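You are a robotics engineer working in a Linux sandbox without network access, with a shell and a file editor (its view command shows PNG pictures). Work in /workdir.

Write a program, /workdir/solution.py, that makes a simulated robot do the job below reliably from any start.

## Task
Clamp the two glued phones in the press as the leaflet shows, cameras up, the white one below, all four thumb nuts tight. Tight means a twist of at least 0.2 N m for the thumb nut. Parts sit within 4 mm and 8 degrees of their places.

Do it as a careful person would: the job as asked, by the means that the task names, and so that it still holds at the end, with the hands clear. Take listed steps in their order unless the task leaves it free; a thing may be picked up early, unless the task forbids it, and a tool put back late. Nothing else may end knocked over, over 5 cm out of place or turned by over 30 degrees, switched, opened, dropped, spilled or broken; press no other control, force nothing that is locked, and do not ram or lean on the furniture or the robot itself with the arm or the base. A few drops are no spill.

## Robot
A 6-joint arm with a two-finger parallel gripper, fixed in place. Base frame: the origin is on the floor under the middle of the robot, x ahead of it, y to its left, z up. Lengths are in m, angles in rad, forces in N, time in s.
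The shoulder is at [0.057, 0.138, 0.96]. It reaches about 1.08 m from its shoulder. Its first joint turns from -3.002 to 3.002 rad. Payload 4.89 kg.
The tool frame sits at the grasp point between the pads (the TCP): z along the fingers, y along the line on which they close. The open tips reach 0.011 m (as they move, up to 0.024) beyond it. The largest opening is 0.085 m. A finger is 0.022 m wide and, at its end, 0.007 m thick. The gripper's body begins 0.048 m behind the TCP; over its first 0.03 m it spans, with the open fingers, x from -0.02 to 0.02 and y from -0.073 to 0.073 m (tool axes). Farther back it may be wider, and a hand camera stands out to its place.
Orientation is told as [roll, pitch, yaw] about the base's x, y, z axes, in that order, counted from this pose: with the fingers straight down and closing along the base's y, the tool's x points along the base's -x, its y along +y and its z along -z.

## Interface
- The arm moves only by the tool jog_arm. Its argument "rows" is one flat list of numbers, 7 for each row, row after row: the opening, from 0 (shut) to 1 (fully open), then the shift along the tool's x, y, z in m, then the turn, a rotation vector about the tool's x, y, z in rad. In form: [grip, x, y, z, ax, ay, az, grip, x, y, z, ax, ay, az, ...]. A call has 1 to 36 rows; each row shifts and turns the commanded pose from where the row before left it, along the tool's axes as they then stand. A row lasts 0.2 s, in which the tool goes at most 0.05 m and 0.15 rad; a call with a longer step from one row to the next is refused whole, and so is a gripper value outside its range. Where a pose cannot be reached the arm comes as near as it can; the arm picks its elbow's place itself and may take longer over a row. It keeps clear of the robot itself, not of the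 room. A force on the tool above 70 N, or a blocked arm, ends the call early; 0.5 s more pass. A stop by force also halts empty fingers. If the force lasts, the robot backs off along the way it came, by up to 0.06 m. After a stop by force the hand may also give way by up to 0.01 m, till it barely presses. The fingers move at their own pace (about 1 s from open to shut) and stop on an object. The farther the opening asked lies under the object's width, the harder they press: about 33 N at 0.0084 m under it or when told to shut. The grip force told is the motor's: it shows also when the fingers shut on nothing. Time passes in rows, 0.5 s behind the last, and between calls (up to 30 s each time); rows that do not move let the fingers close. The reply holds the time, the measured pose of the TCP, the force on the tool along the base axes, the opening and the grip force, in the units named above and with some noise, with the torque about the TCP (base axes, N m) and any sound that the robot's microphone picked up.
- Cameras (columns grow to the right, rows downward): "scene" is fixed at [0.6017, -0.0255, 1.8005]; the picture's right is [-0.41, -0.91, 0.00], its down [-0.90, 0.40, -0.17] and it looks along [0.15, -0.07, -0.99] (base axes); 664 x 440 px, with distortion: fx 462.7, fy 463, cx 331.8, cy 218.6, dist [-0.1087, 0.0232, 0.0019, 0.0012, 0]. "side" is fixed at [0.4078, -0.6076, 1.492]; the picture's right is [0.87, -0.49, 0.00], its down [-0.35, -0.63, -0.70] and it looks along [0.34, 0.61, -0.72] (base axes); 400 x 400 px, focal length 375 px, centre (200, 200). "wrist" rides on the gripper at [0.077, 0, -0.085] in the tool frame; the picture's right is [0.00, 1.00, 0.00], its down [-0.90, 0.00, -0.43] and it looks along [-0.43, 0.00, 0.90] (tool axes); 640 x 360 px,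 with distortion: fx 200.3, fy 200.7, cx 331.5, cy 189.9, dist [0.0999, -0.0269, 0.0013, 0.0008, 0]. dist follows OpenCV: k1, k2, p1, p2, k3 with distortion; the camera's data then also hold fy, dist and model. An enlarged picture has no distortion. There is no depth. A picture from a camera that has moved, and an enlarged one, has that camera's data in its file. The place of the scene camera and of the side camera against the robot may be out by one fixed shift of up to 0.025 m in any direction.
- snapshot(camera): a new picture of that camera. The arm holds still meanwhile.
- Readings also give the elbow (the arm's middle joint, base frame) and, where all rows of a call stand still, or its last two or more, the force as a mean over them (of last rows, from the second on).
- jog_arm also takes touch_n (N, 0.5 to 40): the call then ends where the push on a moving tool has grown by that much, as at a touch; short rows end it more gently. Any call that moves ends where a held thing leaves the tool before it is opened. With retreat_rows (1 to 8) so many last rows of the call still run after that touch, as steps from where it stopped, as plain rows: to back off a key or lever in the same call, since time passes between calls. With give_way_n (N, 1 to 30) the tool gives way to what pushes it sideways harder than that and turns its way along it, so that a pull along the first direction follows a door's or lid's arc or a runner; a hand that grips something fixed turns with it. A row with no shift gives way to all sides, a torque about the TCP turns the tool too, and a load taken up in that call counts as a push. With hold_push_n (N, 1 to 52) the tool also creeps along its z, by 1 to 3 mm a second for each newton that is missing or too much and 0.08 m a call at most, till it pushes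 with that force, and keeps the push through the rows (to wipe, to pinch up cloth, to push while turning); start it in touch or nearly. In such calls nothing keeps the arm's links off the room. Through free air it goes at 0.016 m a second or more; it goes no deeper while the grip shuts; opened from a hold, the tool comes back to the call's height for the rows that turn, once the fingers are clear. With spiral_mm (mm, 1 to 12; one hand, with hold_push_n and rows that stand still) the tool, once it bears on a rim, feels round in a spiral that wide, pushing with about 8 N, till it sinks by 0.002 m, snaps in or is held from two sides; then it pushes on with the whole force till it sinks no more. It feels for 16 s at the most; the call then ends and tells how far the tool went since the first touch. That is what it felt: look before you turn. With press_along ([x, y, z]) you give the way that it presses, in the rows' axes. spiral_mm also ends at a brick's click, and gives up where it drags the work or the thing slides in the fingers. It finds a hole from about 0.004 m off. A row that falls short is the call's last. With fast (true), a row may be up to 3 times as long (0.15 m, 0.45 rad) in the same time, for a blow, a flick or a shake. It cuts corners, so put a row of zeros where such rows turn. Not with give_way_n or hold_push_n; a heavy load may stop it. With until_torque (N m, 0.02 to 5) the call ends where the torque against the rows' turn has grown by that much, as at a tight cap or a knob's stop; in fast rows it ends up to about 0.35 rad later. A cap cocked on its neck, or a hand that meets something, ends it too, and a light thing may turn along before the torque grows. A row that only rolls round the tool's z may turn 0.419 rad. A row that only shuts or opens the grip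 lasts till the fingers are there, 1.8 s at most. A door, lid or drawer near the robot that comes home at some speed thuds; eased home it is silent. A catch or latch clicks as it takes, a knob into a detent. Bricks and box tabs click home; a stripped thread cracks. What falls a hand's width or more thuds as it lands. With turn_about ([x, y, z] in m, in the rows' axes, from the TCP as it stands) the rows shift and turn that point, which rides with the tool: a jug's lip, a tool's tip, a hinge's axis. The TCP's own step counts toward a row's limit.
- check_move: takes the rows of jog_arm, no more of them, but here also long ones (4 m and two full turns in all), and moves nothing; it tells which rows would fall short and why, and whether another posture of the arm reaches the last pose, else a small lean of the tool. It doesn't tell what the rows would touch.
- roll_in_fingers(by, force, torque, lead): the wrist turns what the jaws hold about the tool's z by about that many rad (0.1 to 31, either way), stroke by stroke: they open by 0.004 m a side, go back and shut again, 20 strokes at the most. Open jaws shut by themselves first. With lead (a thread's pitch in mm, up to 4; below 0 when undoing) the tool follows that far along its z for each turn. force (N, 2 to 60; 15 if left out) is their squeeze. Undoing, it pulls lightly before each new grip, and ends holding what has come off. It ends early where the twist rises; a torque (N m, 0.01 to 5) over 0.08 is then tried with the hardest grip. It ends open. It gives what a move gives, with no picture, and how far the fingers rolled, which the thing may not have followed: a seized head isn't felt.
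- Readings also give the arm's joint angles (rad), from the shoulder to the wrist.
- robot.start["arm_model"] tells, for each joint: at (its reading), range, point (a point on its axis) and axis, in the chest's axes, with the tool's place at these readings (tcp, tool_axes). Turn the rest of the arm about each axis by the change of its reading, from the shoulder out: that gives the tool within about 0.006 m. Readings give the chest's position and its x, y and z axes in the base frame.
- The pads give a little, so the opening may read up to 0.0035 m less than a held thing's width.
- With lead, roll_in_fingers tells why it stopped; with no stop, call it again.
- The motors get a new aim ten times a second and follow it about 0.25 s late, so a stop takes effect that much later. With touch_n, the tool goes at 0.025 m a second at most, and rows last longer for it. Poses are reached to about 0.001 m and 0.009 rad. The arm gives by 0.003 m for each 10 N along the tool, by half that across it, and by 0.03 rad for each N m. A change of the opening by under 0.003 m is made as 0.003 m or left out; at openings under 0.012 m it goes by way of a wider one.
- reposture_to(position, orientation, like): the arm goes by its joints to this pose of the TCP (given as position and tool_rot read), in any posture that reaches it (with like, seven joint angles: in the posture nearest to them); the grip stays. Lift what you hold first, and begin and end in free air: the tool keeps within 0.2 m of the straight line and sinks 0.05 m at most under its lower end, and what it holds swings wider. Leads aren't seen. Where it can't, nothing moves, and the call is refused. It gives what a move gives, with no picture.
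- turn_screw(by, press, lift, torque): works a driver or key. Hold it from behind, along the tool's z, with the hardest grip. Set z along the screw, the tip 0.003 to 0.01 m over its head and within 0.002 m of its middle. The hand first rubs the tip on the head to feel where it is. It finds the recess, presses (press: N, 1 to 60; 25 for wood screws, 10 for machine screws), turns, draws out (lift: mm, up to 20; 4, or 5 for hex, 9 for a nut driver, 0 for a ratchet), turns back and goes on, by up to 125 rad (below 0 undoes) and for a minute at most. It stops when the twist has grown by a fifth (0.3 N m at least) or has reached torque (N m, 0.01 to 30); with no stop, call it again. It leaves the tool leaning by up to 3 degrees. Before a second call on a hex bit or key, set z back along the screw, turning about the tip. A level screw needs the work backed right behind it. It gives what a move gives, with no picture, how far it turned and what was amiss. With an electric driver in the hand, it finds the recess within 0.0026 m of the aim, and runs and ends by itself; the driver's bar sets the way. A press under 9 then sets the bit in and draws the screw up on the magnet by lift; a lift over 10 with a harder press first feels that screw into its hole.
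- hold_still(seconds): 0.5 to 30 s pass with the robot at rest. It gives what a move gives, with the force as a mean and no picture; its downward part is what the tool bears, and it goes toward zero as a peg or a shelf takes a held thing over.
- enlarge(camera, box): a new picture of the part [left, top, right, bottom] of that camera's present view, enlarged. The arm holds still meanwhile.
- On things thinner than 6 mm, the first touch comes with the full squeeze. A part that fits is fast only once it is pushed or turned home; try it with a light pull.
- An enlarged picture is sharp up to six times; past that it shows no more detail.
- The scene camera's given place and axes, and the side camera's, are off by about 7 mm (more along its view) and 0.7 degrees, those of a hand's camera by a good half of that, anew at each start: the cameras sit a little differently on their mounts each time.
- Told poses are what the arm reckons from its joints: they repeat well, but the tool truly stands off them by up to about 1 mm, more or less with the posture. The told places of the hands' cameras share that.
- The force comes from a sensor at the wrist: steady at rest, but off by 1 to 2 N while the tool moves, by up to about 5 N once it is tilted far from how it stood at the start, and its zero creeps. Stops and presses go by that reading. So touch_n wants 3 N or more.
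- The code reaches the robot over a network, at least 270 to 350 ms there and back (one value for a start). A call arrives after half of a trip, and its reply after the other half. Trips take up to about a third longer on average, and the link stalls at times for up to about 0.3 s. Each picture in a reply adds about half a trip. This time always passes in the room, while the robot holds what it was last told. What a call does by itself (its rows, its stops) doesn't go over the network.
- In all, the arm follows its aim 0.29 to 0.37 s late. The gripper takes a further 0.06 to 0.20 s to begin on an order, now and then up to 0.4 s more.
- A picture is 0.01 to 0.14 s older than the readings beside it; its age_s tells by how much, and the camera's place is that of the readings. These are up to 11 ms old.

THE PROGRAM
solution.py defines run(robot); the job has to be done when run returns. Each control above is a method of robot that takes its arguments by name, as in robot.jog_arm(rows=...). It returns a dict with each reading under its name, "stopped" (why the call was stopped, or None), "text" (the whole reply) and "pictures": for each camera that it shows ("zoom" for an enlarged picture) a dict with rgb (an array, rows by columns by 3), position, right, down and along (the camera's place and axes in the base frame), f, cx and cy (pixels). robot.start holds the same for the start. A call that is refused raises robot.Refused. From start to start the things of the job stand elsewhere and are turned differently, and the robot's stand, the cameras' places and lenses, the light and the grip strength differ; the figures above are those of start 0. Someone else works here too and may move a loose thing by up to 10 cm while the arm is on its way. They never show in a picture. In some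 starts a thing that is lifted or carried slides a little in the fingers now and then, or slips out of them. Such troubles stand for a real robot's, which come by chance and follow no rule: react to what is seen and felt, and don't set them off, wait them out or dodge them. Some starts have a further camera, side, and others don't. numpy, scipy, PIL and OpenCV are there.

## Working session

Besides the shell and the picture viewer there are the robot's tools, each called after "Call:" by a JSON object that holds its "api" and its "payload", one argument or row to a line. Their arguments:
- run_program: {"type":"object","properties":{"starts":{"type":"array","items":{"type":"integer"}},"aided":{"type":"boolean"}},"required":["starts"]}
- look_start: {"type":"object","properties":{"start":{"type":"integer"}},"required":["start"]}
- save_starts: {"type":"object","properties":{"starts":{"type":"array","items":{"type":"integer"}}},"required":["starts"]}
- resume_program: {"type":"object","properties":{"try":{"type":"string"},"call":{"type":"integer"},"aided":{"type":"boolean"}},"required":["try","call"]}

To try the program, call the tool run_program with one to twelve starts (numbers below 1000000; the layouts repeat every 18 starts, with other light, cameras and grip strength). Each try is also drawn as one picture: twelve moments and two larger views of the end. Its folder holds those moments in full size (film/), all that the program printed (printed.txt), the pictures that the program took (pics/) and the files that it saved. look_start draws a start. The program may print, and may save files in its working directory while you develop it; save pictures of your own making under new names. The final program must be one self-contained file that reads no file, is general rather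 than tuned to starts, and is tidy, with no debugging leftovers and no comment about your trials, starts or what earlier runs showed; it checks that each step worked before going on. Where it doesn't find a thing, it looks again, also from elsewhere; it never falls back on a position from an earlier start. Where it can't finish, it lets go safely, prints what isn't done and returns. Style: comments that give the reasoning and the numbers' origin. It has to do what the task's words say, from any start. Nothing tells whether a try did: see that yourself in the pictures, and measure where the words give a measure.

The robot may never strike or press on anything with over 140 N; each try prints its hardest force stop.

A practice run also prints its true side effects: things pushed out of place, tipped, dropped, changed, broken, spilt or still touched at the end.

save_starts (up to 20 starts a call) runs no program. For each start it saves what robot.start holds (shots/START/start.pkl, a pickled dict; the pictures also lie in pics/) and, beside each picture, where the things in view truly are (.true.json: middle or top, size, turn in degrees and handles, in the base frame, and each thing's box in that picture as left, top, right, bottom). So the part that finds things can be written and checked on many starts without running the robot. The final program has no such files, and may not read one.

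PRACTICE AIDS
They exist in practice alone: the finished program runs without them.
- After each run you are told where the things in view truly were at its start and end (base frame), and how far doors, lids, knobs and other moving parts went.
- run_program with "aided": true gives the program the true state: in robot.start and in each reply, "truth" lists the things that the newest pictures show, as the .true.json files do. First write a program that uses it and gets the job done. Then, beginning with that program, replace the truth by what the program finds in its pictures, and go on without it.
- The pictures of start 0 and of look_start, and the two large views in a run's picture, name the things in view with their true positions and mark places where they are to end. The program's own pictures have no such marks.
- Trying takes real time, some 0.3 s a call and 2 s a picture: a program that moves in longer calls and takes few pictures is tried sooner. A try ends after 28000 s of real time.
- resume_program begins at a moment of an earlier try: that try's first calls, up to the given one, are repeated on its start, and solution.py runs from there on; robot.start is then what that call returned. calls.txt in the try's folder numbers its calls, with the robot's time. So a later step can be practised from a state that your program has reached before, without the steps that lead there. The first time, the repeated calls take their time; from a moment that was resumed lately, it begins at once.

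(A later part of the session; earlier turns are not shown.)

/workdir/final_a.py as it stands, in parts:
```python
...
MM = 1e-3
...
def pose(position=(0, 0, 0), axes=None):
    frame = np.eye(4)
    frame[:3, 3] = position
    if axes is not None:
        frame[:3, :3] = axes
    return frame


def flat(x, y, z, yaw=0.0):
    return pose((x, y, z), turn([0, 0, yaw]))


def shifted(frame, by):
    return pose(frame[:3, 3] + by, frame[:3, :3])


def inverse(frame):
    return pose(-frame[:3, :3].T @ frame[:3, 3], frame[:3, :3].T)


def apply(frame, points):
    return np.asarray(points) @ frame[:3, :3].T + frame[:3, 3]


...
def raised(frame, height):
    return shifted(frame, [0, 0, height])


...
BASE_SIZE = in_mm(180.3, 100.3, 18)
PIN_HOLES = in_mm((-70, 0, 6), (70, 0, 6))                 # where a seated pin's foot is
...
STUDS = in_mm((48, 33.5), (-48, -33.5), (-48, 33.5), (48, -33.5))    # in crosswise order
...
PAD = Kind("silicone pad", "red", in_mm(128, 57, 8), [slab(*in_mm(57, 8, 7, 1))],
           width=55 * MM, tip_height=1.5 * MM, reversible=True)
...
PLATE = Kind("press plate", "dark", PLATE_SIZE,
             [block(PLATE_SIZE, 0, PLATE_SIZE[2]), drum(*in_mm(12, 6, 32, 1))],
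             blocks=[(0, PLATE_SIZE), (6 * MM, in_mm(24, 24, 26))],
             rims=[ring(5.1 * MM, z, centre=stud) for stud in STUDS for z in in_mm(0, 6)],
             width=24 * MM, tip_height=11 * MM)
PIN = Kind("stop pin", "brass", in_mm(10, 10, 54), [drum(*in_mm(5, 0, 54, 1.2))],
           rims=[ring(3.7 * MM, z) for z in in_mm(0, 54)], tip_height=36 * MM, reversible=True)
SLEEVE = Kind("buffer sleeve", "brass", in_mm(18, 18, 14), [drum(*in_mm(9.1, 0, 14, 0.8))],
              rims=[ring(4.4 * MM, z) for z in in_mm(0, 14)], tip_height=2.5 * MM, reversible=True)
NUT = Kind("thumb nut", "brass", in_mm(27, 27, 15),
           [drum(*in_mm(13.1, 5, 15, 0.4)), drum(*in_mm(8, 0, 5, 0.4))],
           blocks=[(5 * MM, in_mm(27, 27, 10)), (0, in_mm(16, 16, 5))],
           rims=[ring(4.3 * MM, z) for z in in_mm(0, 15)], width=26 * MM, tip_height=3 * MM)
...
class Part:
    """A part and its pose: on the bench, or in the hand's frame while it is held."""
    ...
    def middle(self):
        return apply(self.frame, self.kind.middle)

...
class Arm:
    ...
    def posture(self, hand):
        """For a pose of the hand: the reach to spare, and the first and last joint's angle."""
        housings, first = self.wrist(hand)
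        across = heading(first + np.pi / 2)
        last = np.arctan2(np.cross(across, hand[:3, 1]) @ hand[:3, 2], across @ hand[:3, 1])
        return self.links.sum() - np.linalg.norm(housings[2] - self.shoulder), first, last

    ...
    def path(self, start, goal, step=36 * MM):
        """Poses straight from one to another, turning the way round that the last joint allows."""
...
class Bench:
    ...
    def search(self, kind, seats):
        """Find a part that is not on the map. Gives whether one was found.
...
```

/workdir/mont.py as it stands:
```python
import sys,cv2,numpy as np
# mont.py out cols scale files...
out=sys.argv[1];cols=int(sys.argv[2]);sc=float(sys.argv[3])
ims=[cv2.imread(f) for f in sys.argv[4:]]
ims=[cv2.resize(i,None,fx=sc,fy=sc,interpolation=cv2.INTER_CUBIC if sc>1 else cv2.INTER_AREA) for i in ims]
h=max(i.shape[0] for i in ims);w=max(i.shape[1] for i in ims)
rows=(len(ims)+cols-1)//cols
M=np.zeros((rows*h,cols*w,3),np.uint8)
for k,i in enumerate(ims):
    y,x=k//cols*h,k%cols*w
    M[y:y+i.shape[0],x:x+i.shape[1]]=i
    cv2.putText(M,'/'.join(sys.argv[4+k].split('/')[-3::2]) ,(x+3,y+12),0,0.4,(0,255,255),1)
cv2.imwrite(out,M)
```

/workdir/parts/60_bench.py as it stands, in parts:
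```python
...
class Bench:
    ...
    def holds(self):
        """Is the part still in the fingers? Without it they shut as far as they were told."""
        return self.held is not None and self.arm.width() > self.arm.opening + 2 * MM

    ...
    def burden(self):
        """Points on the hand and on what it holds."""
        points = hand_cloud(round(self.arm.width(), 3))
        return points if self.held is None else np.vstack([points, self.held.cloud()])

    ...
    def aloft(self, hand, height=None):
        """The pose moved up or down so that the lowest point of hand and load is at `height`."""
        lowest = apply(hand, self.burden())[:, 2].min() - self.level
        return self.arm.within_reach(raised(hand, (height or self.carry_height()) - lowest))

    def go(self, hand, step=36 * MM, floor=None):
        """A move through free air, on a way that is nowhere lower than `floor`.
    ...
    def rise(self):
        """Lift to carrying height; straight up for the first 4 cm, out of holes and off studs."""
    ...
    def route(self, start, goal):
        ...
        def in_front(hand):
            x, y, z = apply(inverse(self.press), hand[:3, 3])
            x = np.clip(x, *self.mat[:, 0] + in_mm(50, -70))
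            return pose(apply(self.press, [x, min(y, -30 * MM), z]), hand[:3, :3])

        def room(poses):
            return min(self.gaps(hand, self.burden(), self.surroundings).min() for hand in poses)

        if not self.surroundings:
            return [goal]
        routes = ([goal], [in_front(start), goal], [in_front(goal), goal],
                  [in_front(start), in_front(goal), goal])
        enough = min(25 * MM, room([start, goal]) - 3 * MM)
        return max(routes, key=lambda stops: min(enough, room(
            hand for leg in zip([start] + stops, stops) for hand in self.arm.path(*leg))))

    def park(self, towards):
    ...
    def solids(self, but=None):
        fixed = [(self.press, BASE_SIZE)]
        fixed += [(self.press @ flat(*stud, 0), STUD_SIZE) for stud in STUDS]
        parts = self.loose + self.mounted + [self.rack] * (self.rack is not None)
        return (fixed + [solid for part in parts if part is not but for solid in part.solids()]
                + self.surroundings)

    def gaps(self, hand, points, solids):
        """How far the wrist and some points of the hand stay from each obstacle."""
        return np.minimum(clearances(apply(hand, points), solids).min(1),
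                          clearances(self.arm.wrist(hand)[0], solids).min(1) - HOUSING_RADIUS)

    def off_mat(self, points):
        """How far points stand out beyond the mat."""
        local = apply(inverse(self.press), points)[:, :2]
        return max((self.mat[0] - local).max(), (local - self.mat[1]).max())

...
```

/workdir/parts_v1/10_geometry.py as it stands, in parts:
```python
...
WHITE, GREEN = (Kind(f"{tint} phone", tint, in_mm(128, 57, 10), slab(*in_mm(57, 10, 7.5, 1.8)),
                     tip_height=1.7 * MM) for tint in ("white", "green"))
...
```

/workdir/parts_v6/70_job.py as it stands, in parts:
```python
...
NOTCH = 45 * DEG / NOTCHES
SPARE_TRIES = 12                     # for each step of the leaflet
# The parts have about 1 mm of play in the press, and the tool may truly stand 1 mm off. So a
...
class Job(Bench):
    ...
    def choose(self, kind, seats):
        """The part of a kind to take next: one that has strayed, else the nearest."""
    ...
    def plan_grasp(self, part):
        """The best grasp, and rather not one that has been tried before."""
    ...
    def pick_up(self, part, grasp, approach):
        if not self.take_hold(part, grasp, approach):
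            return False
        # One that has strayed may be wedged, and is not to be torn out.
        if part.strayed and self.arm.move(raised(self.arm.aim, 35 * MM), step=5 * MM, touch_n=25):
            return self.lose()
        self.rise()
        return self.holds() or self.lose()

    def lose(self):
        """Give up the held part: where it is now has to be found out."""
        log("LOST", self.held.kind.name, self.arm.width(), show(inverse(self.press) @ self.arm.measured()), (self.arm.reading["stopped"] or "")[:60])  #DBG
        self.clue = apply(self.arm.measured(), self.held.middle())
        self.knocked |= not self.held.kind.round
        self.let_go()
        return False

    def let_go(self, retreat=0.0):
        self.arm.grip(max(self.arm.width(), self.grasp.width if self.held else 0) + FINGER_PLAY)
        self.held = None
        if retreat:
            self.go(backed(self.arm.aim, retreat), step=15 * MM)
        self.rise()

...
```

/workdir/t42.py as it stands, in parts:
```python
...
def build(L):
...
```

View /workdir/v/m.png

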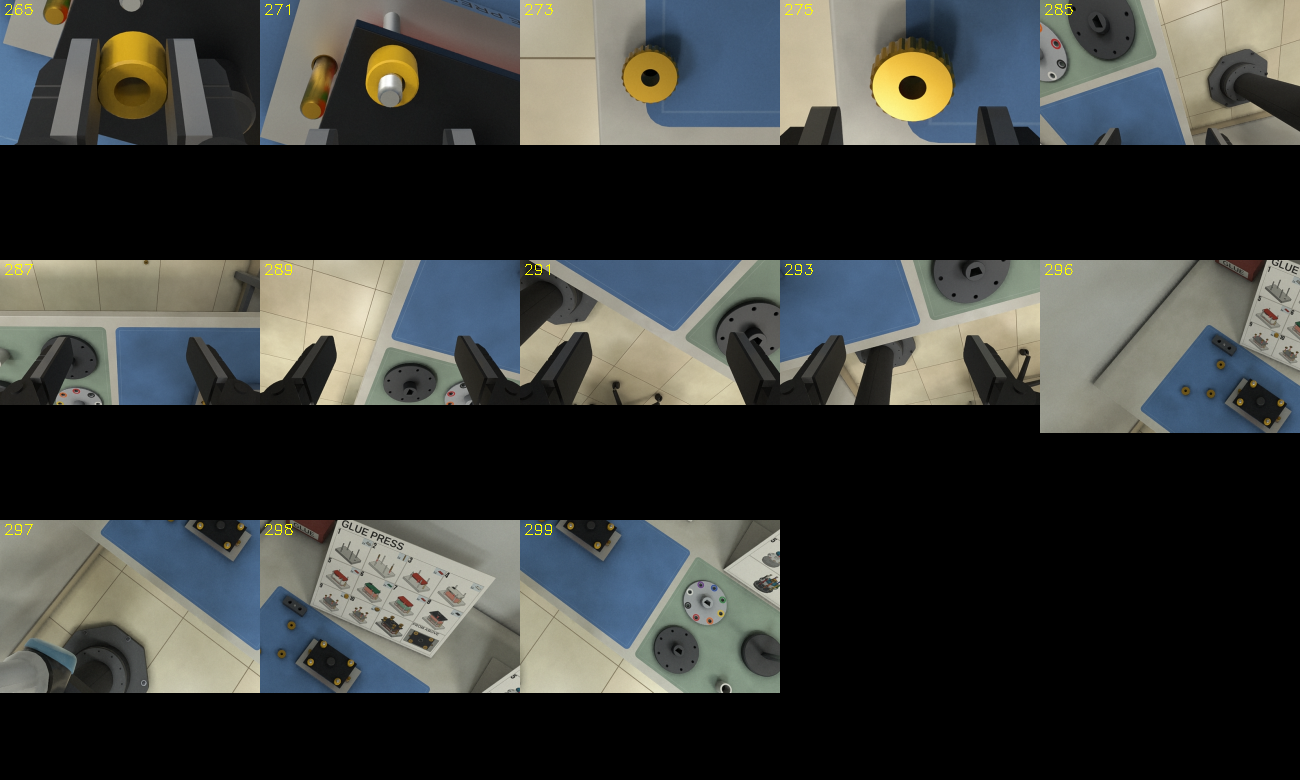

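```bash
cd /workdir && awk '$1>=244 && $1<=272' runs/038_start102/calls.txt | tr '\n' ';' | sed 's/ s jog_arm/j/g; s/ s enlarge/E/g'; echo; awk '$1>=324 && $1<=340' runs/038_start102/calls.txt | tr '\n' ';' | sed 's/ s jog_arm/j/g; s/ s enlarge/E/g'; echo; grep -h "LOST" runs/0{12,14,16,17,18,20,21,25,28,31,32}_start*/log.txt | cut -c1-140 | head -70
```

```text
244 417.7j;245 423.0j;246 423.3E;247 426.5j;248 426.8E;249 429.9j;250 430.2E;251 433.4j;252 433.7E;253 436.4j;254 436.7E;255 446.8j;256 447.1E;257 447.5E;258 448.0E;259 448.4E;260 450.1j;261 455.9j;262 456.2E;263 459.0j;264 459.3E;265 462.4j;266 462.7E;267 465.9j;268 466.2E;269 469.0j;270 469.3E;271 475.8j;272 483.3j;
324 608.3j;325 608.6E;326 617.3j;327 617.6E;328 619.8j;329 620.1E;330 621.6j;331 623.6j;332 625.9j;333 628.6j;334 636.9j;335 638.3j;336 638.6E;337 641.0j;338 642.2j;339 643.7j;340 644.9j;
 128.9 LOST silicone pad 0.0456 [ -1.9  -2.2 147.6] [179.9  -0.5  -0.3] stopped in row 8: the held thing left the tool; the commanded pose i
 409.2 LOST silicone pad 0.0456 [-112.5 -106.6  147.5] [ 1.8e+02 -1.0e-01  4.0e-01] stopped in row 5: the held thing left the tool; the comm
 551.0 LOST thumb nut 0.0176 [ 48.4  33.7 103.6] [-163.   -76.2   -0.2] None
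 263.9 LOST silicone pad 0.0464 [  0.5   1.  119.7] [179.8   0.    0.6] stopped in row 4: the held thing left the tool; the commanded pose i
 104.6 LOST stop pin 0.0 [-69.1   0.   89.7] [-114.3 -136.3   -3.3] stopped in row 4: the held thing left the tool; the commanded pose is no
 634.4 LOST thumb nut 0.0168 [  43.1 -144.7  137.9] [-162.6   76.9    0. ] stopped in row 5: the held thing left the tool; the commanded pos
  95.6 LOST stop pin 0.0 [-27.8  32.1 185.6] [ 127.5 -127.     0. ] 
 185.4 LOST silicone pad 0.0456 [ -1.    1.  104.2] [179.8  -0.2  -0. ] 
 237.5 LOST white phone 0.0484 [  58.7 -117.2  146.9] [-1.648e+02  7.200e+01 -1.000e-01] 
 561.8 LOST buffer sleeve 0.0099 [-47.7 -33.  125.7] [-46.4 173.8   0. ] 
 665.2 LOST thumb nut 0.017 [ -16.9 -176.2  152.1] [150.5 -98.3  -0.2] 
 456.8 LOST thumb nut 0.0167 [ 46.6  30.  152. ] [1.588e+02 8.450e+01 1.000e-01] 
 169.4 LOST white phone 0.0484 [ -1.8   0.2 115.4] [-179.6   -0.2    0.2] 
 228.5 LOST silicone pad 0.0463 [-1.5  0.8 77.5] [180.   -0.4   0.8] 
 287.1 LOST green phone 0.0484 [ -2.8  -0.3 128. ] [-180.    -0.2   -0.6] 
 402.5 LOST press plate 0.0148 [ 92.8  21.4 160.9] [ -5.1 179.7   0.2] 
 452.5 LOST press plate 0.0153 [ 65.5  10.3 175.9] [ -29.8 -176.1    6.5] 
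 580.2 LOST buffer sleeve 0.0084 [   1.3 -101.4  152.9] [179.3  15.6   0. ] stopped in row 4: the held thing left the tool; the commande
 733.3 LOST buffer sleeve 0.0099 [ 47.9 -33.  124.5] [-76.2 162.9   0.2] 
 786.3 LOST thumb nut 0.0172 [ 58.7   0.7 152.4] [-177.2  -31.3   -0.4] 
 148.5 LOST silicone pad 0.0456 [ 0.4  0.3 85.1] [179.9   0.4   0.2] 
 212.4 LOST white phone 0.0484 [ 0.6 -0.1 83.3] [  -0.2 -179.5   -0.2] 
 302.3 LOST green phone 0.0484 [ -1.6  -0.2 118.9] [-179.9    0.    -0.4] 
 484.9 LOST buffer sleeve 0.008 [-111.3  -97.4  131.7] [127.2 127.2  -0. ] 
 630.3 LOST thumb nut 0.0172 [ 24.1 -78.4 153. ] [-176.9   33.3    0.2] 
 229.2 LOST white phone 0.0484 [6.000e-01 1.000e-01 1.465e+02] [ -0.2 179.8  -0.6] 
 344.6 LOST green phone 0.0484 [156.5 -66.2 146.8] [179.7  -7.7   0.3] 
 129.9 LOST silicone pad 0.046 [ 0.1  0.5 65. ] [-179.9    0.2   -0.6] 
 243.5 LOST green phone 0.0475 [205.5 -85.  128.4] [180.    1.6   0. ] stopped in row 6: the held thing left the tool; the commande
 288.2 LOST green phone 0.0483 [ 89.6 -35.3 146.2] [  5.5 179.9   0. ] 
 881.8 LOST silicone pad 0.0464 [  0.3  -0.6 148.6] [-179.9    0.2   -0. ] stopped in row 8: the held thing left the tool; the commande
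1080.4 LOST buffer sleeve 0.0099 [ 49.  -33.2 108. ] [ 127.2 -127.4   -0. ] 
 139.0 LOST silicone pad 0.0456 [ 0.7 -1.  48.2] [-180.    -0.3   -0.8] 
 202.5 LOST white phone 0.0484 [ 1.1  1.1 79.4] [ -0.5 179.8   0. ] 
 263.9 LOST silicone pad 0.0456 [ -4.   -0.6 147. ] [ -1.9 179.9   0.3] 
 623.3 LOST thumb nut 0.0168 [ -5.3 -83.3 152.1] [ 141.9 -110.4    0. ] 
  73.6 LOST stop pin 0.0 [-70.2  -0.3  84. ] [ 126.6 -127.8    0.5] 
 181.4 LOST white phone 0.0484 [ 1.70e+00 -1.00e-01  1.07e+02] [  0.7 179.4   0.3] 
 243.9 LOST silicone pad 0.0464 [-4.000e-01 -1.000e-01  1.029e+02] [-179.9    0.4   -0. ] 
 293.2 LOST green phone 0.0484 [ 30.7 -10.1 146.6] [-179.9    0.7   -0.2] 
 436.5 LOST silicone pad 0.0464 [-0.3 -1.1 92.6] [-179.8   -0.2   -0.4] 
 167.4 LOST white phone 0.0482 [-0.5 -0.5 57.5] [-180.    -0.3   -0.4] 
 248.9 LOST green phone 0.0479 [203.  -68.8 118.5] [-179.8    0.9   -0. ] stopped in row 4: the held thing left the tool; the commande
 360.4 LOST press plate 0.0151 [  4.5   1.2 161.1] [177.4  29.7   0.3] 
 623.5 LOST thumb nut 0.0176 [  48.  -186.   151.9] [ 124.9 -129.7   -0. ] 
 162.4 LOST white phone 0.0485 [  0.6   0.2 118. ] [ -0.4 180.   -0.2] 
 253.0 LOST green phone 0.0485 [  0.9   0.3 114.9] [180.  -0.   0.] 
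 340.1 LOST press plate 0.0152 [165.3  51.1 160.2] [175.4 -40.2   0.2] 
 116.9 LOST silicone pad 0.046 [-81.8 -66.7 146.8] [179.5   6.5  -0.6] stopped in row 5: the held thing left the tool; the commande
 477.2 LOST press plate 0.0152 [  3.6   0.9 160. ] [ 27.1 177.6   0.2] 
 146.5 LOST silicone pad 0.0456 [-83.9 -63.6 146.9] [-179.9    3.3    0.3] 
 227.2 LOST white phone 0.0489 [ 147.2 -151.7  146.8] [-179.9   -5.7   -0.2] 
 455.8 LOST press plate 0.0151 [246.4  34.7 139.7] [ -14.5 -179.4    0.2] 
 582.2 LOST buffer sleeve 0.0084 [-47.9 -33.2 109.9] [177.2 -31.2   0.6] 
  73.8 LOST stop pin 0.0 [-91.9  12.4 157.1] [-94.3 105.4  39. ] 
 553.8 LOST thumb nut 0.0167 [ 130.9 -149.3  139. ] [-75.2 111.6  35.6] 
  95.4 LOST stop pin 0.0 [ 70.3   0.8 185.8] [-1.157e+02  1.377e+02  1.000e-01] stopped in row 10: the held thing left the tool; the command
 495.1 LOST thumb nut 0.0173 [  53.1 -151.6  136.1] [-94.6 100.5  43.2] 
  68.4 LOST stop pin 0.0 [-92.9  11.8 158.5] [-111.7   95.6   43.1] 
 109.7 LOST stop pin 0.0 [-143.7   42.7  146.7] [ -61.6 -146.7  -12.5] stopped in row 4: the held thing left the tool; the commande
 228.5 LOST silicone pad 0.0465 [ 0.9 -3.3 73.4] [-179.8   -0.7   -0.2] stopped in row 14: the held thing left the tool; the command
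 625.1 LOST buffer sleeve 0.0087 [  43.8 -139.9  137. ] [-102.1  105.9   37.3] 
 288.4 LOST press plate 0.0149 [261.9  58.8 121.3] [  -0.5 -179.9   -0.2] stopped in row 5: the held thing left the tool; the commande
 512.5 LOST thumb nut 0.0168 [  94.8 -199.8  118.7] [ 1.737e+02 -4.660e+01  1.000e-01] stopped in row 5: the held thing left the tool; the c
 691.5 LOST thumb nut 0.0172 [  46.8 -151.   152.3] [ -12.5 -179.6    0.2] stopped in row 8: the held thing left the tool; the commande
 745.1 LOST thumb nut 0.0177 [ -86.2 -114.1  152.4] [ 9.150e+01 -1.546e+02 -1.000e-01] stopped in row 13: the held thing left the tool; the 
 697.9 LOST thumb nut 0.0171 [  57.4 -135.3  152.8] [-1.580e+01  1.789e+02  1.000e-01] stopped in row 7: the held thing left the tool; the c
  99.0 LOST stop pin 0.0 [70.   0.6 86.1] [ 1.272e+02 -1.273e+02  1.000e-01] stopped in row 4: the held thing left the tool; the commande
 199.3 LOST white phone 0.048 [  3.   -4.7 146.7] [  -0.8 -180.     0.4] stopped in row 7: the held thing left the tool; the commande
 411.3 LOST silicone pad 0.0461 [ -0.    0.4 148.4] [-1.798e+02 -1.000e-01 -2.000e-01] stopped in row 9: the held thing left the tool; the cgrep: runs/017_start*/log.txt: No such file or directory
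grep: runs/018_start*/log.txt: No such file or directory
```

```bash
cd /workdir && awk '$1>=228 && $1<=248' runs/038_start102/calls.txt | tr '\n' ';' | sed 's/ s jog_arm/j/g; s/ s enlarge/E/g'; echo; grep -n "thumb nut" runs/025_start66/log.txt | head -8 | cut -c1-160; grep -n -A8 "=== mount thumb" runs/025_start66/log.txt | head -12 | cut -c1-200
```

```text
228 389.8E;229 391.8j;230 394.5j;231 396.3j;232 398.1j;233 398.4E;234 402.6j;235 402.9E;236 404.9j;237 405.3E;238 406.8j;239 408.7j;240 410.3j;241 412.2j;242 413.8j;243 415.8j;244 417.7j;245 423.0j;246 423.3E;247 426.5j;248 426.8E;
23:  41.4   stock thumb nut 0.6 [-174.   44.]
24:  41.4   stock thumb nut 0.59 [ 263. -219.]
25:  41.4   stock thumb nut 0.52 [-211.  -89.]
26:  41.4   stock thumb nut 0.5 [-142.  -50.]
198: 421.5 === mount thumb nut real 521
200: 426.1 sight thumb nut 0.78 [ 0.3  0.8 -0.1] [0. 0. 0.] s041
202: 428.4 sight thumb nut 0.72 [ 0.  -0.1 -0.1] [0. 0. 0.] s042
205: 443.2 held thumb nut 0.87 [ 0.6 -1.   0.9] [-0.  -0.2  0. ]
198: 421.5 === mount thumb nut real 521
199- 421.5   best of 36 (0.1s) cost 0.0/0.6 gap 52.2 yaw/lean -90.0 [0. 0. 0.] spare 0.356 j6 0.70 w 26.0 True
200- 426.1 sight thumb nut 0.78 [ 0.3  0.8 -0.1] [0. 0. 0.] s041
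201- 426.1   best of 36 (0.1s) cost 0.0/0.1 gap 53.0 yaw/lean -90.0 [0. 0. 0.] spare 0.356 j6 0.70 w 26.0 True
202- 428.4 sight thumb nut 0.72 [ 0.  -0.1 -0.1] [0. 0. 0.] s042
203- 433.8 gripped 0.0267 True [ 0.3  0.  27. ] [-127.2 -127.2    0.3] [0.0, -0.2, 0.4]
204- 436.1   best of 12 (0.0s) cost -8.4/-2.8 gap 4.0 yaw/lean 140.0 [ 0. -0.  0.] spare 0.192 j6 -2.81 w 26.0 True
205- 443.2 held thumb nut 0.87 [ 0.6 -1.   0.9] [-0.  -0.2  0. ]
206- 443.2   steady 0.9 [ 1.2 -1.   0.1] [-0.   0.1  0. ] s043
--
219: 526.3 === mount thumb nut real 679
220- 526.3   best of 36 (0.1s) cost 0.0/0.0 gap 44.6 yaw/lean 140.0 [0. 0. 0.] spare 0.327 j6 -2.45 w 26.0 True
```

```bash
cd /workdir && tail -2 runs/038_start102/calls.txt; python3 mont.py v/m.png 2 1 runs/038_start102/film/05_354s.png runs/038_start102/film/06_502s.png; ls runs/038_start102/pics | grep png | sed -n 1,60p | tr '\n' ' '; grep -nE "enlarge|snapshot" runs/038_start102/calls.txt | sed -n 1,70p | cut -d: -f2 | awk '{printf "%s@%s ",$1,$2}'
```

```text
688 1474.5 s jog_arm
689 1479.4 s jog_arm
000_scene.png 000_side.png 000_wrist.png 002_scene.png 004_wrist.png 005_zoom.png 008_zoom.png 011_zoom.png 013_zoom.png 016_zoom.png 027_zoom.png 028_zoom.png 029_zoom.png 030_zoom.png 031_scene.png 034_zoom.png 036_zoom.png 044_zoom.png 050_zoom.png 052_zoom.png 055_zoom.png 063_zoom.png 076_zoom.png 079_zoom.png 082_zoom.png 090_zoom.png 103_zoom.png 105_zoom.png 108_zoom.png 115_zoom.png 123_zoom.png 125_zoom.png 128_zoom.png 135_zoom.png 143_zoom.png 145_zoom.png 147_zoom.png 154_zoom.png 160_zoom.png 162_zoom.png 166_zoom.png 174_zoom.png 184_zoom.png 186_zoom.png 188_zoom.png 195_zoom.png 202_zoom.png 205_zoom.png 207_zoom.png 213_zoom.png 219_zoom.png 221_zoom.png 223_zoom.png 230_zoom.png 237_zoom.png 239_zoom.png 242_zoom.png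 248_zoom.png 254_zoom.png 257_zoom.png 2@3.0 4@7.6 5@8.1 7@12.9 9@16.9 11@19.3 13@23.4 21@41.2 22@41.7 23@42.1 24@42.6 25@43.1 27@54.8 29@56.9 35@66.7 40@75.0 42@77.9 44@80.1 50@90.7 61@106.6 63@110.8 66@115.3 72@126.3 83@145.4 85@148.3 87@150.8 93@161.7 100@175.3 102@178.7 104@181.2 110@191.7 117@204.8 119@207.9 121@210.3 127@221.3 132@231.2 134@235.2 137@240.1 144@253.8 153@269.2 155@272.6 157@274.9 163@285.4 170@297.2 172@300.1 174@302.4 180@313.2 185@321.9 187@324.8 189@327.2 195@337.1 202@348.5 204@352.0 206@354.4 212@364.2 217@373.3 220@377.3 222@379.6 228@389.8 233@398.4 235@402.9 237@405.3 246@423.3 248@426.8 250@430.2 252@433.7 254@436.7 256@447.1 257@447.5 258@448.0 
```

View /workdir/v/m.png

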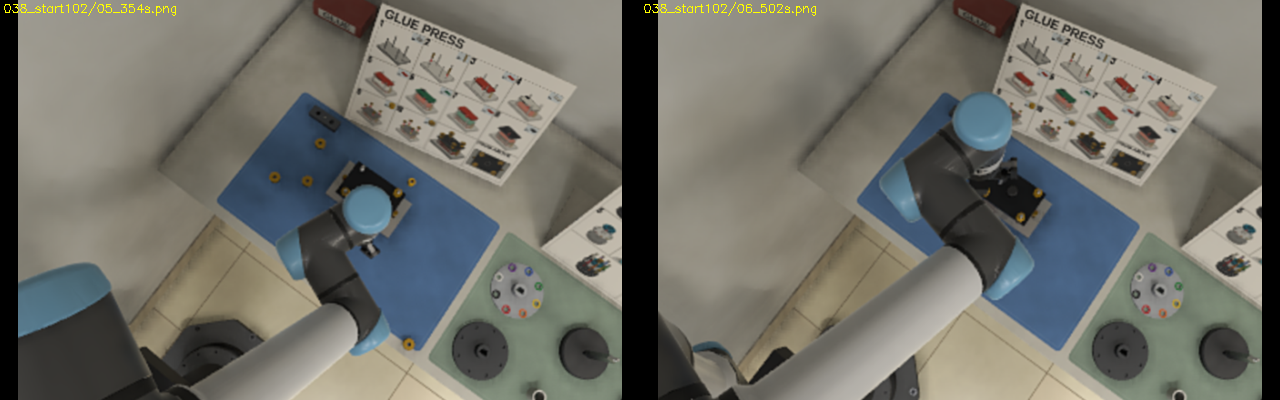

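```bash
cd /workdir && python3 - <<'E'
import re,glob,numpy as np
def nums(s): return np.array([float(x) for x in re.findall(r'-?\d+\.?\d*(?:e[-+]?\d+)?',s)])
out={}
for f in sorted(glob.glob('runs/0[123]*_start*/log.txt')):
    if int(f[5:8])<14: continue
    L=open(f).read().splitlines()
    for i,l in enumerate(L):
        m=re.search(r'LOST (thumb nut|buffer sleeve|stop pin) \S+ (\[.*?\])',l)
        if not m: continue
        p=nums(m[2])
        if abs(p[0])<100 and abs(p[1])<62: continue
        for k in L[i+1:i+200]:
            e=re.search(r'examined %s \[.*?\] score (\S+) at (\[.*?\]) lean (\d+)'%m[1],k)
            if e and float(e[1])>.5:
                q=nums(e[2]); out.setdefault(m[1],[]).append((np.hypot(*(q-p)[:2]),p[2],int(e[3]),*(q-p)[:2])); break
for k,v in out.items():
    print(k,len(v)); print(' '.join('%.0f(h%.0f,l%d)'%x[:3] for x in sorted(v)))
E
grep -h " mat \[" runs/032_start*/log.txt | head -4; grep -h "stock" runs/021_start*/log.txt runs/025_start7[01]/log.txt runs/025_start6[6-9]/log.txt | grep -E "nut|sleeve" | sed 's/.*\[//; s/\]//' | awk '{print $2}' | sort -n | awk '{a[NR]=$1} END{print NR; for(i=1;i<=60;i+=2) printf "%s ",a[i]}'
```

```text
stop pin 7
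1(h186,l0) 33(h182,l65) 33(h185,l58) 33(h147,l90) 34(h186,l70) 45(h182,l72) 98(h185,l90)
thumb nut 28
1(h49,l0) 2(h152,l0) 3(h152,l0) 4(h153,l0) 6(h149,l90) 10(h119,l0) 11(h152,l0) 14(h152,l0) 20(h152,l0) 21(h152,l0) 24(h134,l90) 27(h136,l0) 28(h139,l0) 32(h144,l0) 33(h152,l0) 38(h151,l0) 46(h152,l90) 50(h152,l180) 59(h136,l90) 67(h152,l180) 68(h153,l90) 73(h152,l0) 76(h28,l0) 85(h28,l0) 95(h153,l90) 119(h155,l179) 137(h136,l180) 161(h149,l90)
buffer sleeve 4
2(h132,l0) 28(h136,l0) 71(h153,l0) 164(h137,l90)
  42.6 mat [-291. -219.  294.  138.]
  44.5 mat [-294. -219.  294.  138.]
  41.1 mat [-291. -219.  292.  138.]
  42.5 mat [-291. -219.  294.  138.]
152
-232. -228. -227. -226. -222. -217. -216. -216. -208. -207. -203. -200. -197. -192. -190. -186. -179. -171. -170. -168. -161. -158. -156. -151. -149. -148. -145. -144. -143. -135. 
```

```bash
cd /workdir && cp -r parts parts_v7 && python3 - <<'E'
p='parts/70_job.py'; s=open(p).read()
old='''            return self.lose()
        self.rise()
        return self.holds() or self.lose()
'''
new='''            return self.lose()
        if part.kind.round:
            self.leave_edge()
        if self.holds():
            self.rise()
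        return self.holds() or self.lose()

    def leave_edge(self):
        """Lift the held part on a slant, away from the bench's edge, over which it could roll."""
        low = raised(self.arm.aim, (not self.held.strayed) * (NUT.size[2] + 5 * MM))
        inward = self.mat[0, 1] + EDGE_ZONE - apply(inverse(self.press) @ low, self.held.middle())[1]
        high = shifted(self.aloft(low), inward * self.press[:3, 1])
        if inward > 0 and self.room(self.arm.path(low, high, 10 * MM), self.solids()) > 2 * MM:
            log("leave edge by %.0f" % (inward / MM))  #DBG
            self.go(low)
            if self.holds():
                self.go(high, step=25 * MM)
'''
assert s.count(old)==1; s=s.replace(old,new)
old='''SPARE_TRIES = 12 '''
new='''EDGE_ZONE = 100 * MM                 # of the mat's front: nearer the edge than parts are lifted high
SPARE_TRIES = 12 '''
s=s.replace(old,new,1)
open(p,'w').write(s)

p='parts/60_bench.py'; s=open(p).read()
old='''        def room(poses):
            return min(self.gaps(hand, self.burden(), self.surroundings).min() for hand in poses)

        if not self.surroundings:
            return [goal]
        routes = ([goal], [in_front(start), goal], [in_front(goal), goal],
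                  [in_front(start), in_front(goal), goal])
        enough = min(25 * MM, room([start, goal]) - 3 * MM)
        return max(routes, key=lambda stops: min(enough, room(
            hand for leg in zip([start] + stops, stops) for hand in self.arm.path(*leg))))
'''
new='''        def room_by(stops):
            poses = (hand for leg in zip([start] + stops, stops) for hand in self.arm.path(*leg))
            return min(enough, self.room(poses, self.surroundings))

        if not self.surroundings:
            return [goal]
        enough = min(25 * MM, self.room([start, goal], self.surroundings) - 3 * MM)
        return max([goal], [in_front(start), goal], [in_front(goal), goal],
                   [in_front(start), in_front(goal), goal], key=room_by)
'''
assert old in s; s=s.replace(old,new)
old='''    def off_mat(self, points):
'''
new='''    def room(self, poses, solids):
        """How near the hand and what it holds come to an obstacle at some poses."""
        return min(self.gaps(hand, self.burden(), solids).min() for hand in poses)

    def off_mat(self, points):
'''
s=s.replace(old,new,1)
open(p,'w').write(s)
E
grep -n "strayed" parts/*.py | cut -c1-140
cat > t46.py <<'E'
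# offline: is the slanted lift away from the edge free, for every sleeve and nut near the front?
import t42
from t42 import *
tot=[0,0]
for L in range(18):
    j,leaf=build(L); j.loose=[p for p in j.loose if p.kind.round]
    h=BASE_SIZE[2]
    for k in (PAD,WHITE,PAD,GREEN,PAD,PLATE): j.mounted.append(Part(k,j.press@flat(0,0,h))); h+=k.size[2]
    j.mounted+=[Part(PIN,j.press@pose(x)) for x in PIN_HOLES]
    row=[]
    for kind in (SLEEVE,NUT):
        for stud in STUDS:
            if not [p for p in j.loose if p.kind is kind]: continue
            j.missing=lambda k:0
            part=j.choose(kind,[]); j.held=None; g=j.plan_grasp(part); j.loose.remove(part)
            at=apply(inverse(j.press),part.frame[:3,3])/MM
            if g is not None and at[1]<(j.mat[0,1]+EDGE_ZONE)/MM:
                j.arm.aim=g.hand; part.frame=inverse(g.hand)@part.frame; j.held=part
                j.arm.width=lambda:kind.width; j.holds=lambda:True
                went=[]; j.go=lambda hand,**k:went.append(hand)
                j.leave_edge(); tot[bool(went)]+=1
                row.append('%s(%.0f,%.0f)%s'%(kind.name[-3:],*at[:2],'r%.0f j%.1f'%(j.room(j.arm.path(*went,5*MM),j.solids())/MM,j.arm.posture(went[1])[2]) if went else 'STRAIGHT'))
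            j.mounted.append(Part(kind,j.press@flat(*stud,h)))
        h+=kind.size[2]
    print(L,*row,flush=True)
print(tot)
E
python3 t46.py
```

```text
parts/10_geometry.py:219:    def __init__(self, kind, frame, strayed=False):
parts/10_geometry.py:222:        self.strayed = strayed           # found by a search: it may lie anyhow
parts/15_debug.py:30:    parts = lambda ps: [(p.kind.name, p.frame, p.strayed) for p in ps]  #DBG
parts/30_finding.py:287:        part = Part(kind, frame, strayed=True)
parts/70_job.py:106:        """The part of a kind to take next: one that has strayed, else the nearest."""
parts/70_job.py:113:        return min(parts, key=lambda part: (not part.strayed, apart(part.frame, shoulder)))
parts/70_job.py:123:        if part.strayed:
parts/70_job.py:158:        if part.strayed:
parts/70_job.py:210:                if part.strayed:
parts/70_job.py:284:        # One that has strayed may be wedged, and is not to be torn out.
parts/70_job.py:285:        if part.strayed and self.arm.move(raised(self.arm.aim, 35 * MM), step=5 * MM, touch_n=25):
parts/70_job.py:295:        low = raised(self.arm.aim, (not self.held.strayed) * (NUT.size[2] + 5 * MM))
0 eve(279,-216)r41 j0.9 eve(-37,-127)r27 j0.9 nut(-29,-214)r21 j0.8 nut(-86,-196)r53 j0.8 nut(213,-178)r87 j0.9
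1 eve(42,-207)r39 j-0.2 eve(-151,-145)r46 j-0.2 nut(-96,-206)r45 j-0.1 nut(-300,-208)r105 j-1.4 nut(-20,-137)r33 j-1.3
2 eve(-39,-214)r53 j-0.1 nut(136,-222)r29 j-0.1 nut(69,-189)r28 j-0.2 nut(33,-121)r43 j-0.3
3 eve(139,-228)r48 j-0.3 nut(-3,-204)r45 j-0.3 nut(-177,-150)r62 j-0.4
4 eve(5,-226)r29 j-1.0 eve(310,-210)r17 j0.7 nut(-22,-158)r27 j0.6 nut(35,-142)r39 j0.5
5 eve(47,-120)r16 j-0.7 nut(13,-202)r45 j-0.6 nut(-67,-142)r41 j-0.7
6 eve(46,-174)r20 j-0.2 nut(-44,-171)r57 j-0.2 nut(64,-127)r48 j-0.2
7 eve(186,-232)r49 j-0.1 eve(104,-136)r40 j-0.2 nut(94,-200)r60 j-0.2 nut(1,-125)r52 j-0.2
8 nut(47,-198)r39 j-0.2 nut(-166,-201)r69 j-0.3
9 eve(-148,-194)r21 j-0.4 eve(-80,-184)r24 j-0.3 eve(-143,-143)r46 j-0.4 eve(-254,-131)r91 j-1.6 nut(-29,-216)r37 j-1.5 nut(-53,-123)r25 j-1.6 nut(43,-143)r34 j-1.6 nut(125,-147)r55 j-1.5
10 eve(-54,-169)r23 j-0.3 eve(3,-164)r21 j-0.2 eve(110,-187)r29 j-0.2 nut(-194,-207)r21 j-0.2 nut(-207,-152)r74 j-0.2 nut(57,-136)r53 j-0.3
11 eve(-46,-162)r17 j-0.2 nut(9,-217)r41 j-0.2
12 eve(-123,-147)r58 j-0.3 eve(3,-149)r29 j-0.4 nut(261,-219)r59 j0.8
13 nut(-185,-226)r82 j-0.3 nut(-14,-168)r34 j-0.3
14 eve(-93,-227)r31 j-0.3 nut(-64,-148)r19 j-0.3 nut(-5,-152)r19 j-0.2 nut(52,-156)r24 j-0.3
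15 eve(-263,-227)r98 j-1.3 eve(-133,-158)r19 j-1.2 nut(108,-221)r18 j-1.1 nut(-9,-190)r52 j-1.2 nut(95,-170)r51 j-1.2 nut(-86,-125)r23 j-1.3
16 eve(-204,-186)r82 j-0.3 eve(-61,-158)r17 j-0.3 eve(-62,-120)r32 j-0.3 nut(39,-169)r36 j-0.3
17 eve(93,-196)r32 j-0.2 eve(-104,-190)r32 j-0.2 nut(-274,-225)r108 j-1.3 nut(86,-120)r32 j-1.2
[0, 72]
```

```bash
cd /workdir && python3 - <<'E'
p='parts/70_job.py'; s=open(p).read()
old=s[s.index('    def leave_edge(self):'):s.index('            log("leave edge')]
new='''    def leave_edge(self):
        """Lift the held part on a slant, away from the bench's edge over which it could roll."""
        low = raised(self.arm.aim, NUT.size[2] + 5 * MM)
        _, y, _ = apply(inverse(self.press) @ low, self.held.middle())
        inward = self.mat[0, 1] + ROLLING_WAY - y
        high = shifted(self.aloft(low), inward * self.press[:3, 1])
        if inward > 0 and self.room(self.arm.path(low, high, 10 * MM), self.solids()) > 2 * MM:
'''
s=s.replace(old,new)
old=s[s.index('EDGE_ZONE = '):s.index('SPARE_TRIES = 12')]
s=s.replace(old,'ROLLING_WAY = 100 * MM               # a round part may roll about as far as it has fallen\n')
open(p,'w').write(s)
E
sed -i 's/EDGE_ZONE/ROLLING_WAY/' t46.py; python3 t46.py | tail -1; python3 build.py final; awk 'length>100' solution.py; grep -n -A16 "def leave_edge" solution.py; grep -n -A20 "def route" solution.py; cp solution.py final_b.py; python3 build.py
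```

```text
[0, 72]
2157 lines
1843:    def leave_edge(self):
1844-        """Lift the held part on a slant, away from the bench's edge over which it could roll."""
1845-        low = raised(self.arm.aim, NUT.size[2] + 5 * MM)
1846-        _, y, _ = apply(inverse(self.press) @ low, self.held.middle())
1847-        inward = self.mat[0, 1] + ROLLING_WAY - y
1848-        high = shifted(self.aloft(low), inward * self.press[:3, 1])
1849-        if inward > 0 and self.room(self.arm.path(low, high, 10 * MM), self.solids()) > 2 * MM:
1850-            self.go(low)
1851-            if self.holds():
1852-                self.go(high, step=25 * MM)
1853-
1854-    def lose(self):
1855-        """Give up the held part: where it is now has to be found out."""
1856-        self.clue = apply(self.arm.measured(), self.held.middle())
1857-        self.knocked |= not self.held.kind.round
1858-        self.let_go()
1859-        return False
1253:    def route(self, start, goal):
1254-        """The stops of a way: straight or, near the leaflet or the wall, by the mat's front."""
1255-        def in_front(hand):
1256-            x, y, z = apply(inverse(self.press), hand[:3, 3])
1257-            x = np.clip(x, *self.mat[:, 0] + in_mm(50, -70))
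1258-            return pose(apply(self.press, [x, min(y, -30 * MM), z]), hand[:3, :3])
1259-
1260-        def room_by(stops):
1261-            poses = (hand for leg in zip([start] + stops, stops) for hand in self.arm.path(*leg))
1262-            return min(enough, self.room(poses, self.surroundings))
1263-
1264-        if not self.surroundings:
1265-            return [goal]
1266-        enough = min(25 * MM, self.room([start, goal], self.surroundings) - 3 * MM)
1267-        return max([goal], [in_front(start), goal], [in_front(goal), goal],
1268-                   [in_front(start), in_front(goal), goal], key=room_by)
1269-
1270-    def park(self, towards):
1271-        """Clear the scene camera's view: drawn in, and turned to the side away from the wall."""
1272-        bearing = max(self.arm.bearing(towards) - 50 * DEG, SWING_LIMIT + 25 * DEG)
1273-        self.travel(hand_pose(self.arm.shoulder + 0.38 * heading(bearing), bearing), 0.235)
2259 lines
```

Call:
{"api": "run_program", "payload": {
  "starts": [102,117,123,126]
}}

```text
start 102: the program ran to its end; ended at 1566 s after 816 calls; force stops 0; side effects: none; picture: runs/039_start102/film.png
truly, at the start (base frame, m): silicone pad middle [0.611, 0.253, 0.734], turned 115.0 degrees; glued phone middle [0.581, -0.206, 0.735], turned -84.0 degrees; silicone pad middle [0.979, 0.219, 0.734], turned -21.0 degrees; glued phone middle [0.667, -0.304, 0.735], turned -93.0 degrees; silicone pad middle [0.736, 0.201, 0.734], turned 79.0 degrees; press plate middle [0.787, -0.305, 0.746], turned -104.0 degrees; stop pin middle [0.845, 0.145, 0.761], turned -90.0 degrees; stop pin middle [0.845, 0.105, 0.761], turned -90.0 degrees; buffer sleeve middle [0.591, -0.084, 0.737], turned -85.0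 degrees; buffer sleeve middle [0.645, -0.104, 0.737], turned -56.0 degrees; buffer sleeve middle [0.592, 0.042, 0.737], turned -25.0 degrees; buffer sleeve middle [0.837, -0.139, 0.737], turned 165.0 degrees; thumb nut middle [0.651, 0.131, 0.737], turned 3.0 degrees; thumb nut middle [0.785, 0.094, 0.737], turned 75.0 degrees; thumb nut middle [0.69, 0.063, 0.737], turned 29.0 degrees; thumb nut middle [0.522, -0.342, 0.737], turned 44.0 degrees
truly, at the end (base frame, m): silicone pad middle [0.74, -0.078, 0.751], turned 89.0 degrees; glued phone middle [0.74, -0.078, 0.76], turned -91.0 degrees; silicone pad middle [0.739, -0.079, 0.787], turned -91.0 degrees; glued phone middle [0.739, -0.08, 0.778], turned -91.0 degrees; silicone pad middle [0.739, -0.077, 0.769], turned 89.0 degrees; press plate middle [0.74, -0.078, 0.807], turned -91.0 degrees; stop pin middle [0.738, -0.149, 0.763], turned -101.0 degrees; stop pin middle [0.739, -0.008, 0.763], turned -102.0 degrees; buffer sleeve middle [0.706, -0.03, 0.806], turned -93.0 degrees; buffer sleeve middle [0.774, -0.031, 0.806], turned -49.0 degrees; buffer sleeve middle [0.773, -0.127, 0.806], turned -40.0 degrees; buffer sleeve middle [0.706, -0.126, 0.806], turned 146.0 degrees; thumb nut middle [0.706, -0.031, 0.821], turned 129.0 degrees; thumb nut middle [0.705, -0.127, 0.82], turned 58.0 degrees; thumb nut middle [0.773, -0.031, 0.821], turned -39.0 degrees; thumb nut middle [0.772, -0.127, 0.82], turned -89.0 degrees
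The phones are clamped and all four nuts are tight.
real 3075 sim 1566

start 117: the program ran to its end; ended at 1363 s after 701 calls; force stops 0; side effects: none; picture: runs/039_start117/film.png
truly, at the start (base frame, m): silicone pad middle [0.626, 0.199, 0.734], turned -172.0 degrees; glued phone middle [0.592, -0.373, 0.735], turned -87.0 degrees; silicone pad middle [0.67, 0.075, 0.734], turned -88.0 degrees; glued phone middle [0.688, -0.321, 0.735], turned -87.0 degrees; silicone pad middle [0.767, 0.062, 0.734], turned -98.0 degrees; press plate middle [0.803, -0.332, 0.746], turned -2.0 degrees; stop pin middle [0.845, 0.095, 0.761], turned -90.0 degrees; stop pin middle [0.845, 0.055, 0.761], turned -90.0 degrees; buffer sleeve middle [0.545, 0.018, 0.737], turned 30.0 degrees; buffer sleeve middle [0.555, -0.05, 0.737], turned 89.0 degrees; buffer sleeve middle [0.596, 0.013, 0.737], turned -163.0 degrees; buffer sleeve middle [0.608, 0.124, 0.737], turned -112.0 degrees; thumb nut middle [0.596, -0.173, 0.737], turned -25.0 degrees; thumb nut middle [0.592, -0.255, 0.737], turned 22.0 degrees; thumb nut middle [0.616, -0.077, 0.737], turned 52.0 degrees; thumb nut middle [0.523, -0.101, 0.737], turned 122.0 degrees
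truly, at the end (base frame, m): silicone pad middle [0.74, -0.13, 0.752], turned 90.0 degrees; glued phone middle [0.739, -0.13, 0.76], turned -90.0 degrees; silicone pad middle [0.74, -0.13, 0.769], turned -90.0 degrees; glued phone middle [0.739, -0.129, 0.778], turned -91.0 degrees; silicone pad middle [0.74, -0.13, 0.787], turned -91.0 degrees; press plate middle [0.74, -0.13, 0.807], turned 89.0 degrees; stop pin middle [0.74, -0.2, 0.763], turned -90.0 degrees; stop pin middle [0.74, -0.06, 0.763], turned -90.0 degrees; buffer sleeve middle [0.773, -0.177, 0.806], turned 18.0 degrees; buffer sleeve middle [0.706, -0.081, 0.806], turned 86.0 degrees; buffer sleeve middle [0.773, -0.082, 0.805], turned -170.0 degrees; buffer sleeve middle [0.706, -0.177, 0.806], turned -142.0 degrees; thumb nut middle [0.773, -0.082, 0.82], turned -25.0 degrees; thumb nut middle [0.706, -0.178, 0.82], turned -176.0 degrees; thumb nut middle [0.706, -0.082, 0.82], turned 94.0 degrees; thumb nut middle [0.773, -0.178, 0.82], turned 171.0 degrees
The phones are clamped and all four nuts are tight.
real 2557 sim 1363

start 123: the program ran to its end; ended at 1450 s after 689 calls; force stops 0; side effects: none; picture: runs/039_start123/film.png
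truly, at the start (base frame, m): silicone pad middle [0.585, 0.253, 0.734], turned -92.0 degrees; glued phone middle [0.559, -0.207, 0.735], turned -83.0 degrees; silicone pad middle [0.669, 0.22, 0.734], turned -88.0 degrees; glued phone middle [0.642, -0.214, 0.735], turned -93.0 degrees; silicone pad middle [0.762, 0.247, 0.734], turned -74.0 degrees; press plate middle [0.787, -0.17, 0.746], turned -104.0 degrees; stop pin middle [0.845, 0.245, 0.761], turned -90.0 degrees; stop pin middle [0.845, 0.205, 0.761], turned -90.0 degrees; buffer sleeve middle [0.581, 0.154, 0.737], turned 109.0 degrees; buffer sleeve middle [0.712, -0.293, 0.737], turned -103.0 degrees; buffer sleeve middle [0.512, 0.284, 0.737], turned 73.0 degrees; buffer sleeve middle [0.788, 0.141, 0.737], turned -161.0 degrees; thumb nut middle [0.549, 0.03, 0.737], turned 163.0 degrees; thumb nut middle [0.569, -0.074, 0.737], turned -99.0 degrees; thumb nut middle [0.614, 0.107, 0.737], turned -98.0 degrees; thumb nut middle [0.518, -0.087, 0.737], turned 2.0 degrees
truly, at the end (base frame, m): silicone pad middle [0.739, 0.02, 0.752], turned -90.0 degrees; glued phone middle [0.74, 0.019, 0.76], turned -91.0 degrees; silicone pad middle [0.74, 0.019, 0.769], turned -90.0 degrees; glued phone middle [0.74, 0.02, 0.778], turned -91.0 degrees; silicone pad middle [0.74, 0.02, 0.787], turned -91.0 degrees; press plate middle [0.74, 0.02, 0.807], turned -91.0 degrees; stop pin middle [0.739, -0.051, 0.763], turned -75.0 degrees; stop pin middle [0.74, 0.09, 0.763], turned -92.0 degrees; buffer sleeve middle [0.706, 0.069, 0.806], turned 96.0 degrees; buffer sleeve middle [0.774, 0.068, 0.805], turned -99.0 degrees; buffer sleeve middle [0.773, -0.028, 0.805], turned 32.0 degrees; buffer sleeve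 middle [0.706, -0.027, 0.806], turned -177.0 degrees; thumb nut middle [0.706, 0.068, 0.82], turned -50.0 degrees; thumb nut middle [0.773, 0.068, 0.82], turned 92.0 degrees; thumb nut middle [0.706, -0.028, 0.82], turned 101.0 degrees; thumb nut middle [0.773, -0.028, 0.82], turned 164.0 degrees
The phones are clamped and all four nuts are tight.
real 2414 sim 1450

start 126: the program ran to its end; ended at 1287 s after 645 calls; force stops 0; side effects: none; picture: runs/039_start126/film.png
truly, at the start (base frame, m): silicone pad middle [0.687, 0.253, 0.734], turned 86.0 degrees; glued phone middle [0.688, -0.105, 0.735], turned 82.0 degrees; silicone pad middle [0.792, 0.147, 0.734], turned -90.0 degrees; glued phone middle [0.746, -0.265, 0.735], turned -107.0 degrees; silicone pad middle [0.893, 0.293, 0.734], turned 10.0 degrees; press plate middle [0.94, -0.259, 0.746], turned -59.0 degrees; stop pin middle [0.945, 0.195, 0.761], turned -90.0 degrees; stop pin middle [0.945, 0.155, 0.761], turned -90.0 degrees; buffer sleeve middle [1.078, 0.204, 0.737], turned 178.0 degrees; buffer sleeve middle [0.623, -0.309, 0.737], turned -13.0 degrees; buffer sleeve middle [0.913, 0.099, 0.737], turned -9.0 degrees; buffer sleeve middle [0.712, 0.008, 0.737], turned -59.0 degrees; thumb nut middle [0.643, 0.057, 0.737], turned -98.0 degrees; thumb nut middle [0.625, 0.0, 0.737], turned 107.0 degrees; thumb nut middle [0.925, -0.038, 0.737], turned 130.0 degrees; thumb nut middle [0.661, -0.242, 0.737], turned -171.0 degrees
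truly, at the end (base frame, m): silicone pad middle [0.841, -0.03, 0.752], turned 90.0 degrees; glued phone middle [0.841, -0.029, 0.76], turned -91.0 degrees; silicone pad middle [0.841, -0.028, 0.769], turned -91.0 degrees; glued phone middle [0.841, -0.029, 0.778], turned -91.0 degrees; silicone pad middle [0.841, -0.028, 0.787], turned -91.0 degrees; press plate middle [0.841, -0.029, 0.807], turned -91.0 degrees; stop pin middle [0.84, -0.099, 0.763], turned -90.0 degrees; stop pin middle [0.841, 0.041, 0.763], turned -100.0 degrees; buffer sleeve middle [0.807, -0.077, 0.806], turned 155.0 degrees; buffer sleeve middle [0.874, -0.077, 0.806], turned -9.0 degrees; buffer sleeve middle [0.874, 0.018, 0.805], turned -19.0 degrees; buffer sleeve middle [0.807, 0.019, 0.806], turned -63.0 degrees; thumb nut middle [0.807, 0.018, 0.82], turned -35.0 degrees; thumb nut middle [0.874, -0.078, 0.82], turned -154.0 degrees; thumb nut middle [0.807, -0.078, 0.82], turned -114.0 degrees; thumb nut middle [0.874, 0.018, 0.82], turned -177.0 degrees
The phones are clamped and all four nuts are tight.
real 2362 sim 1287
```

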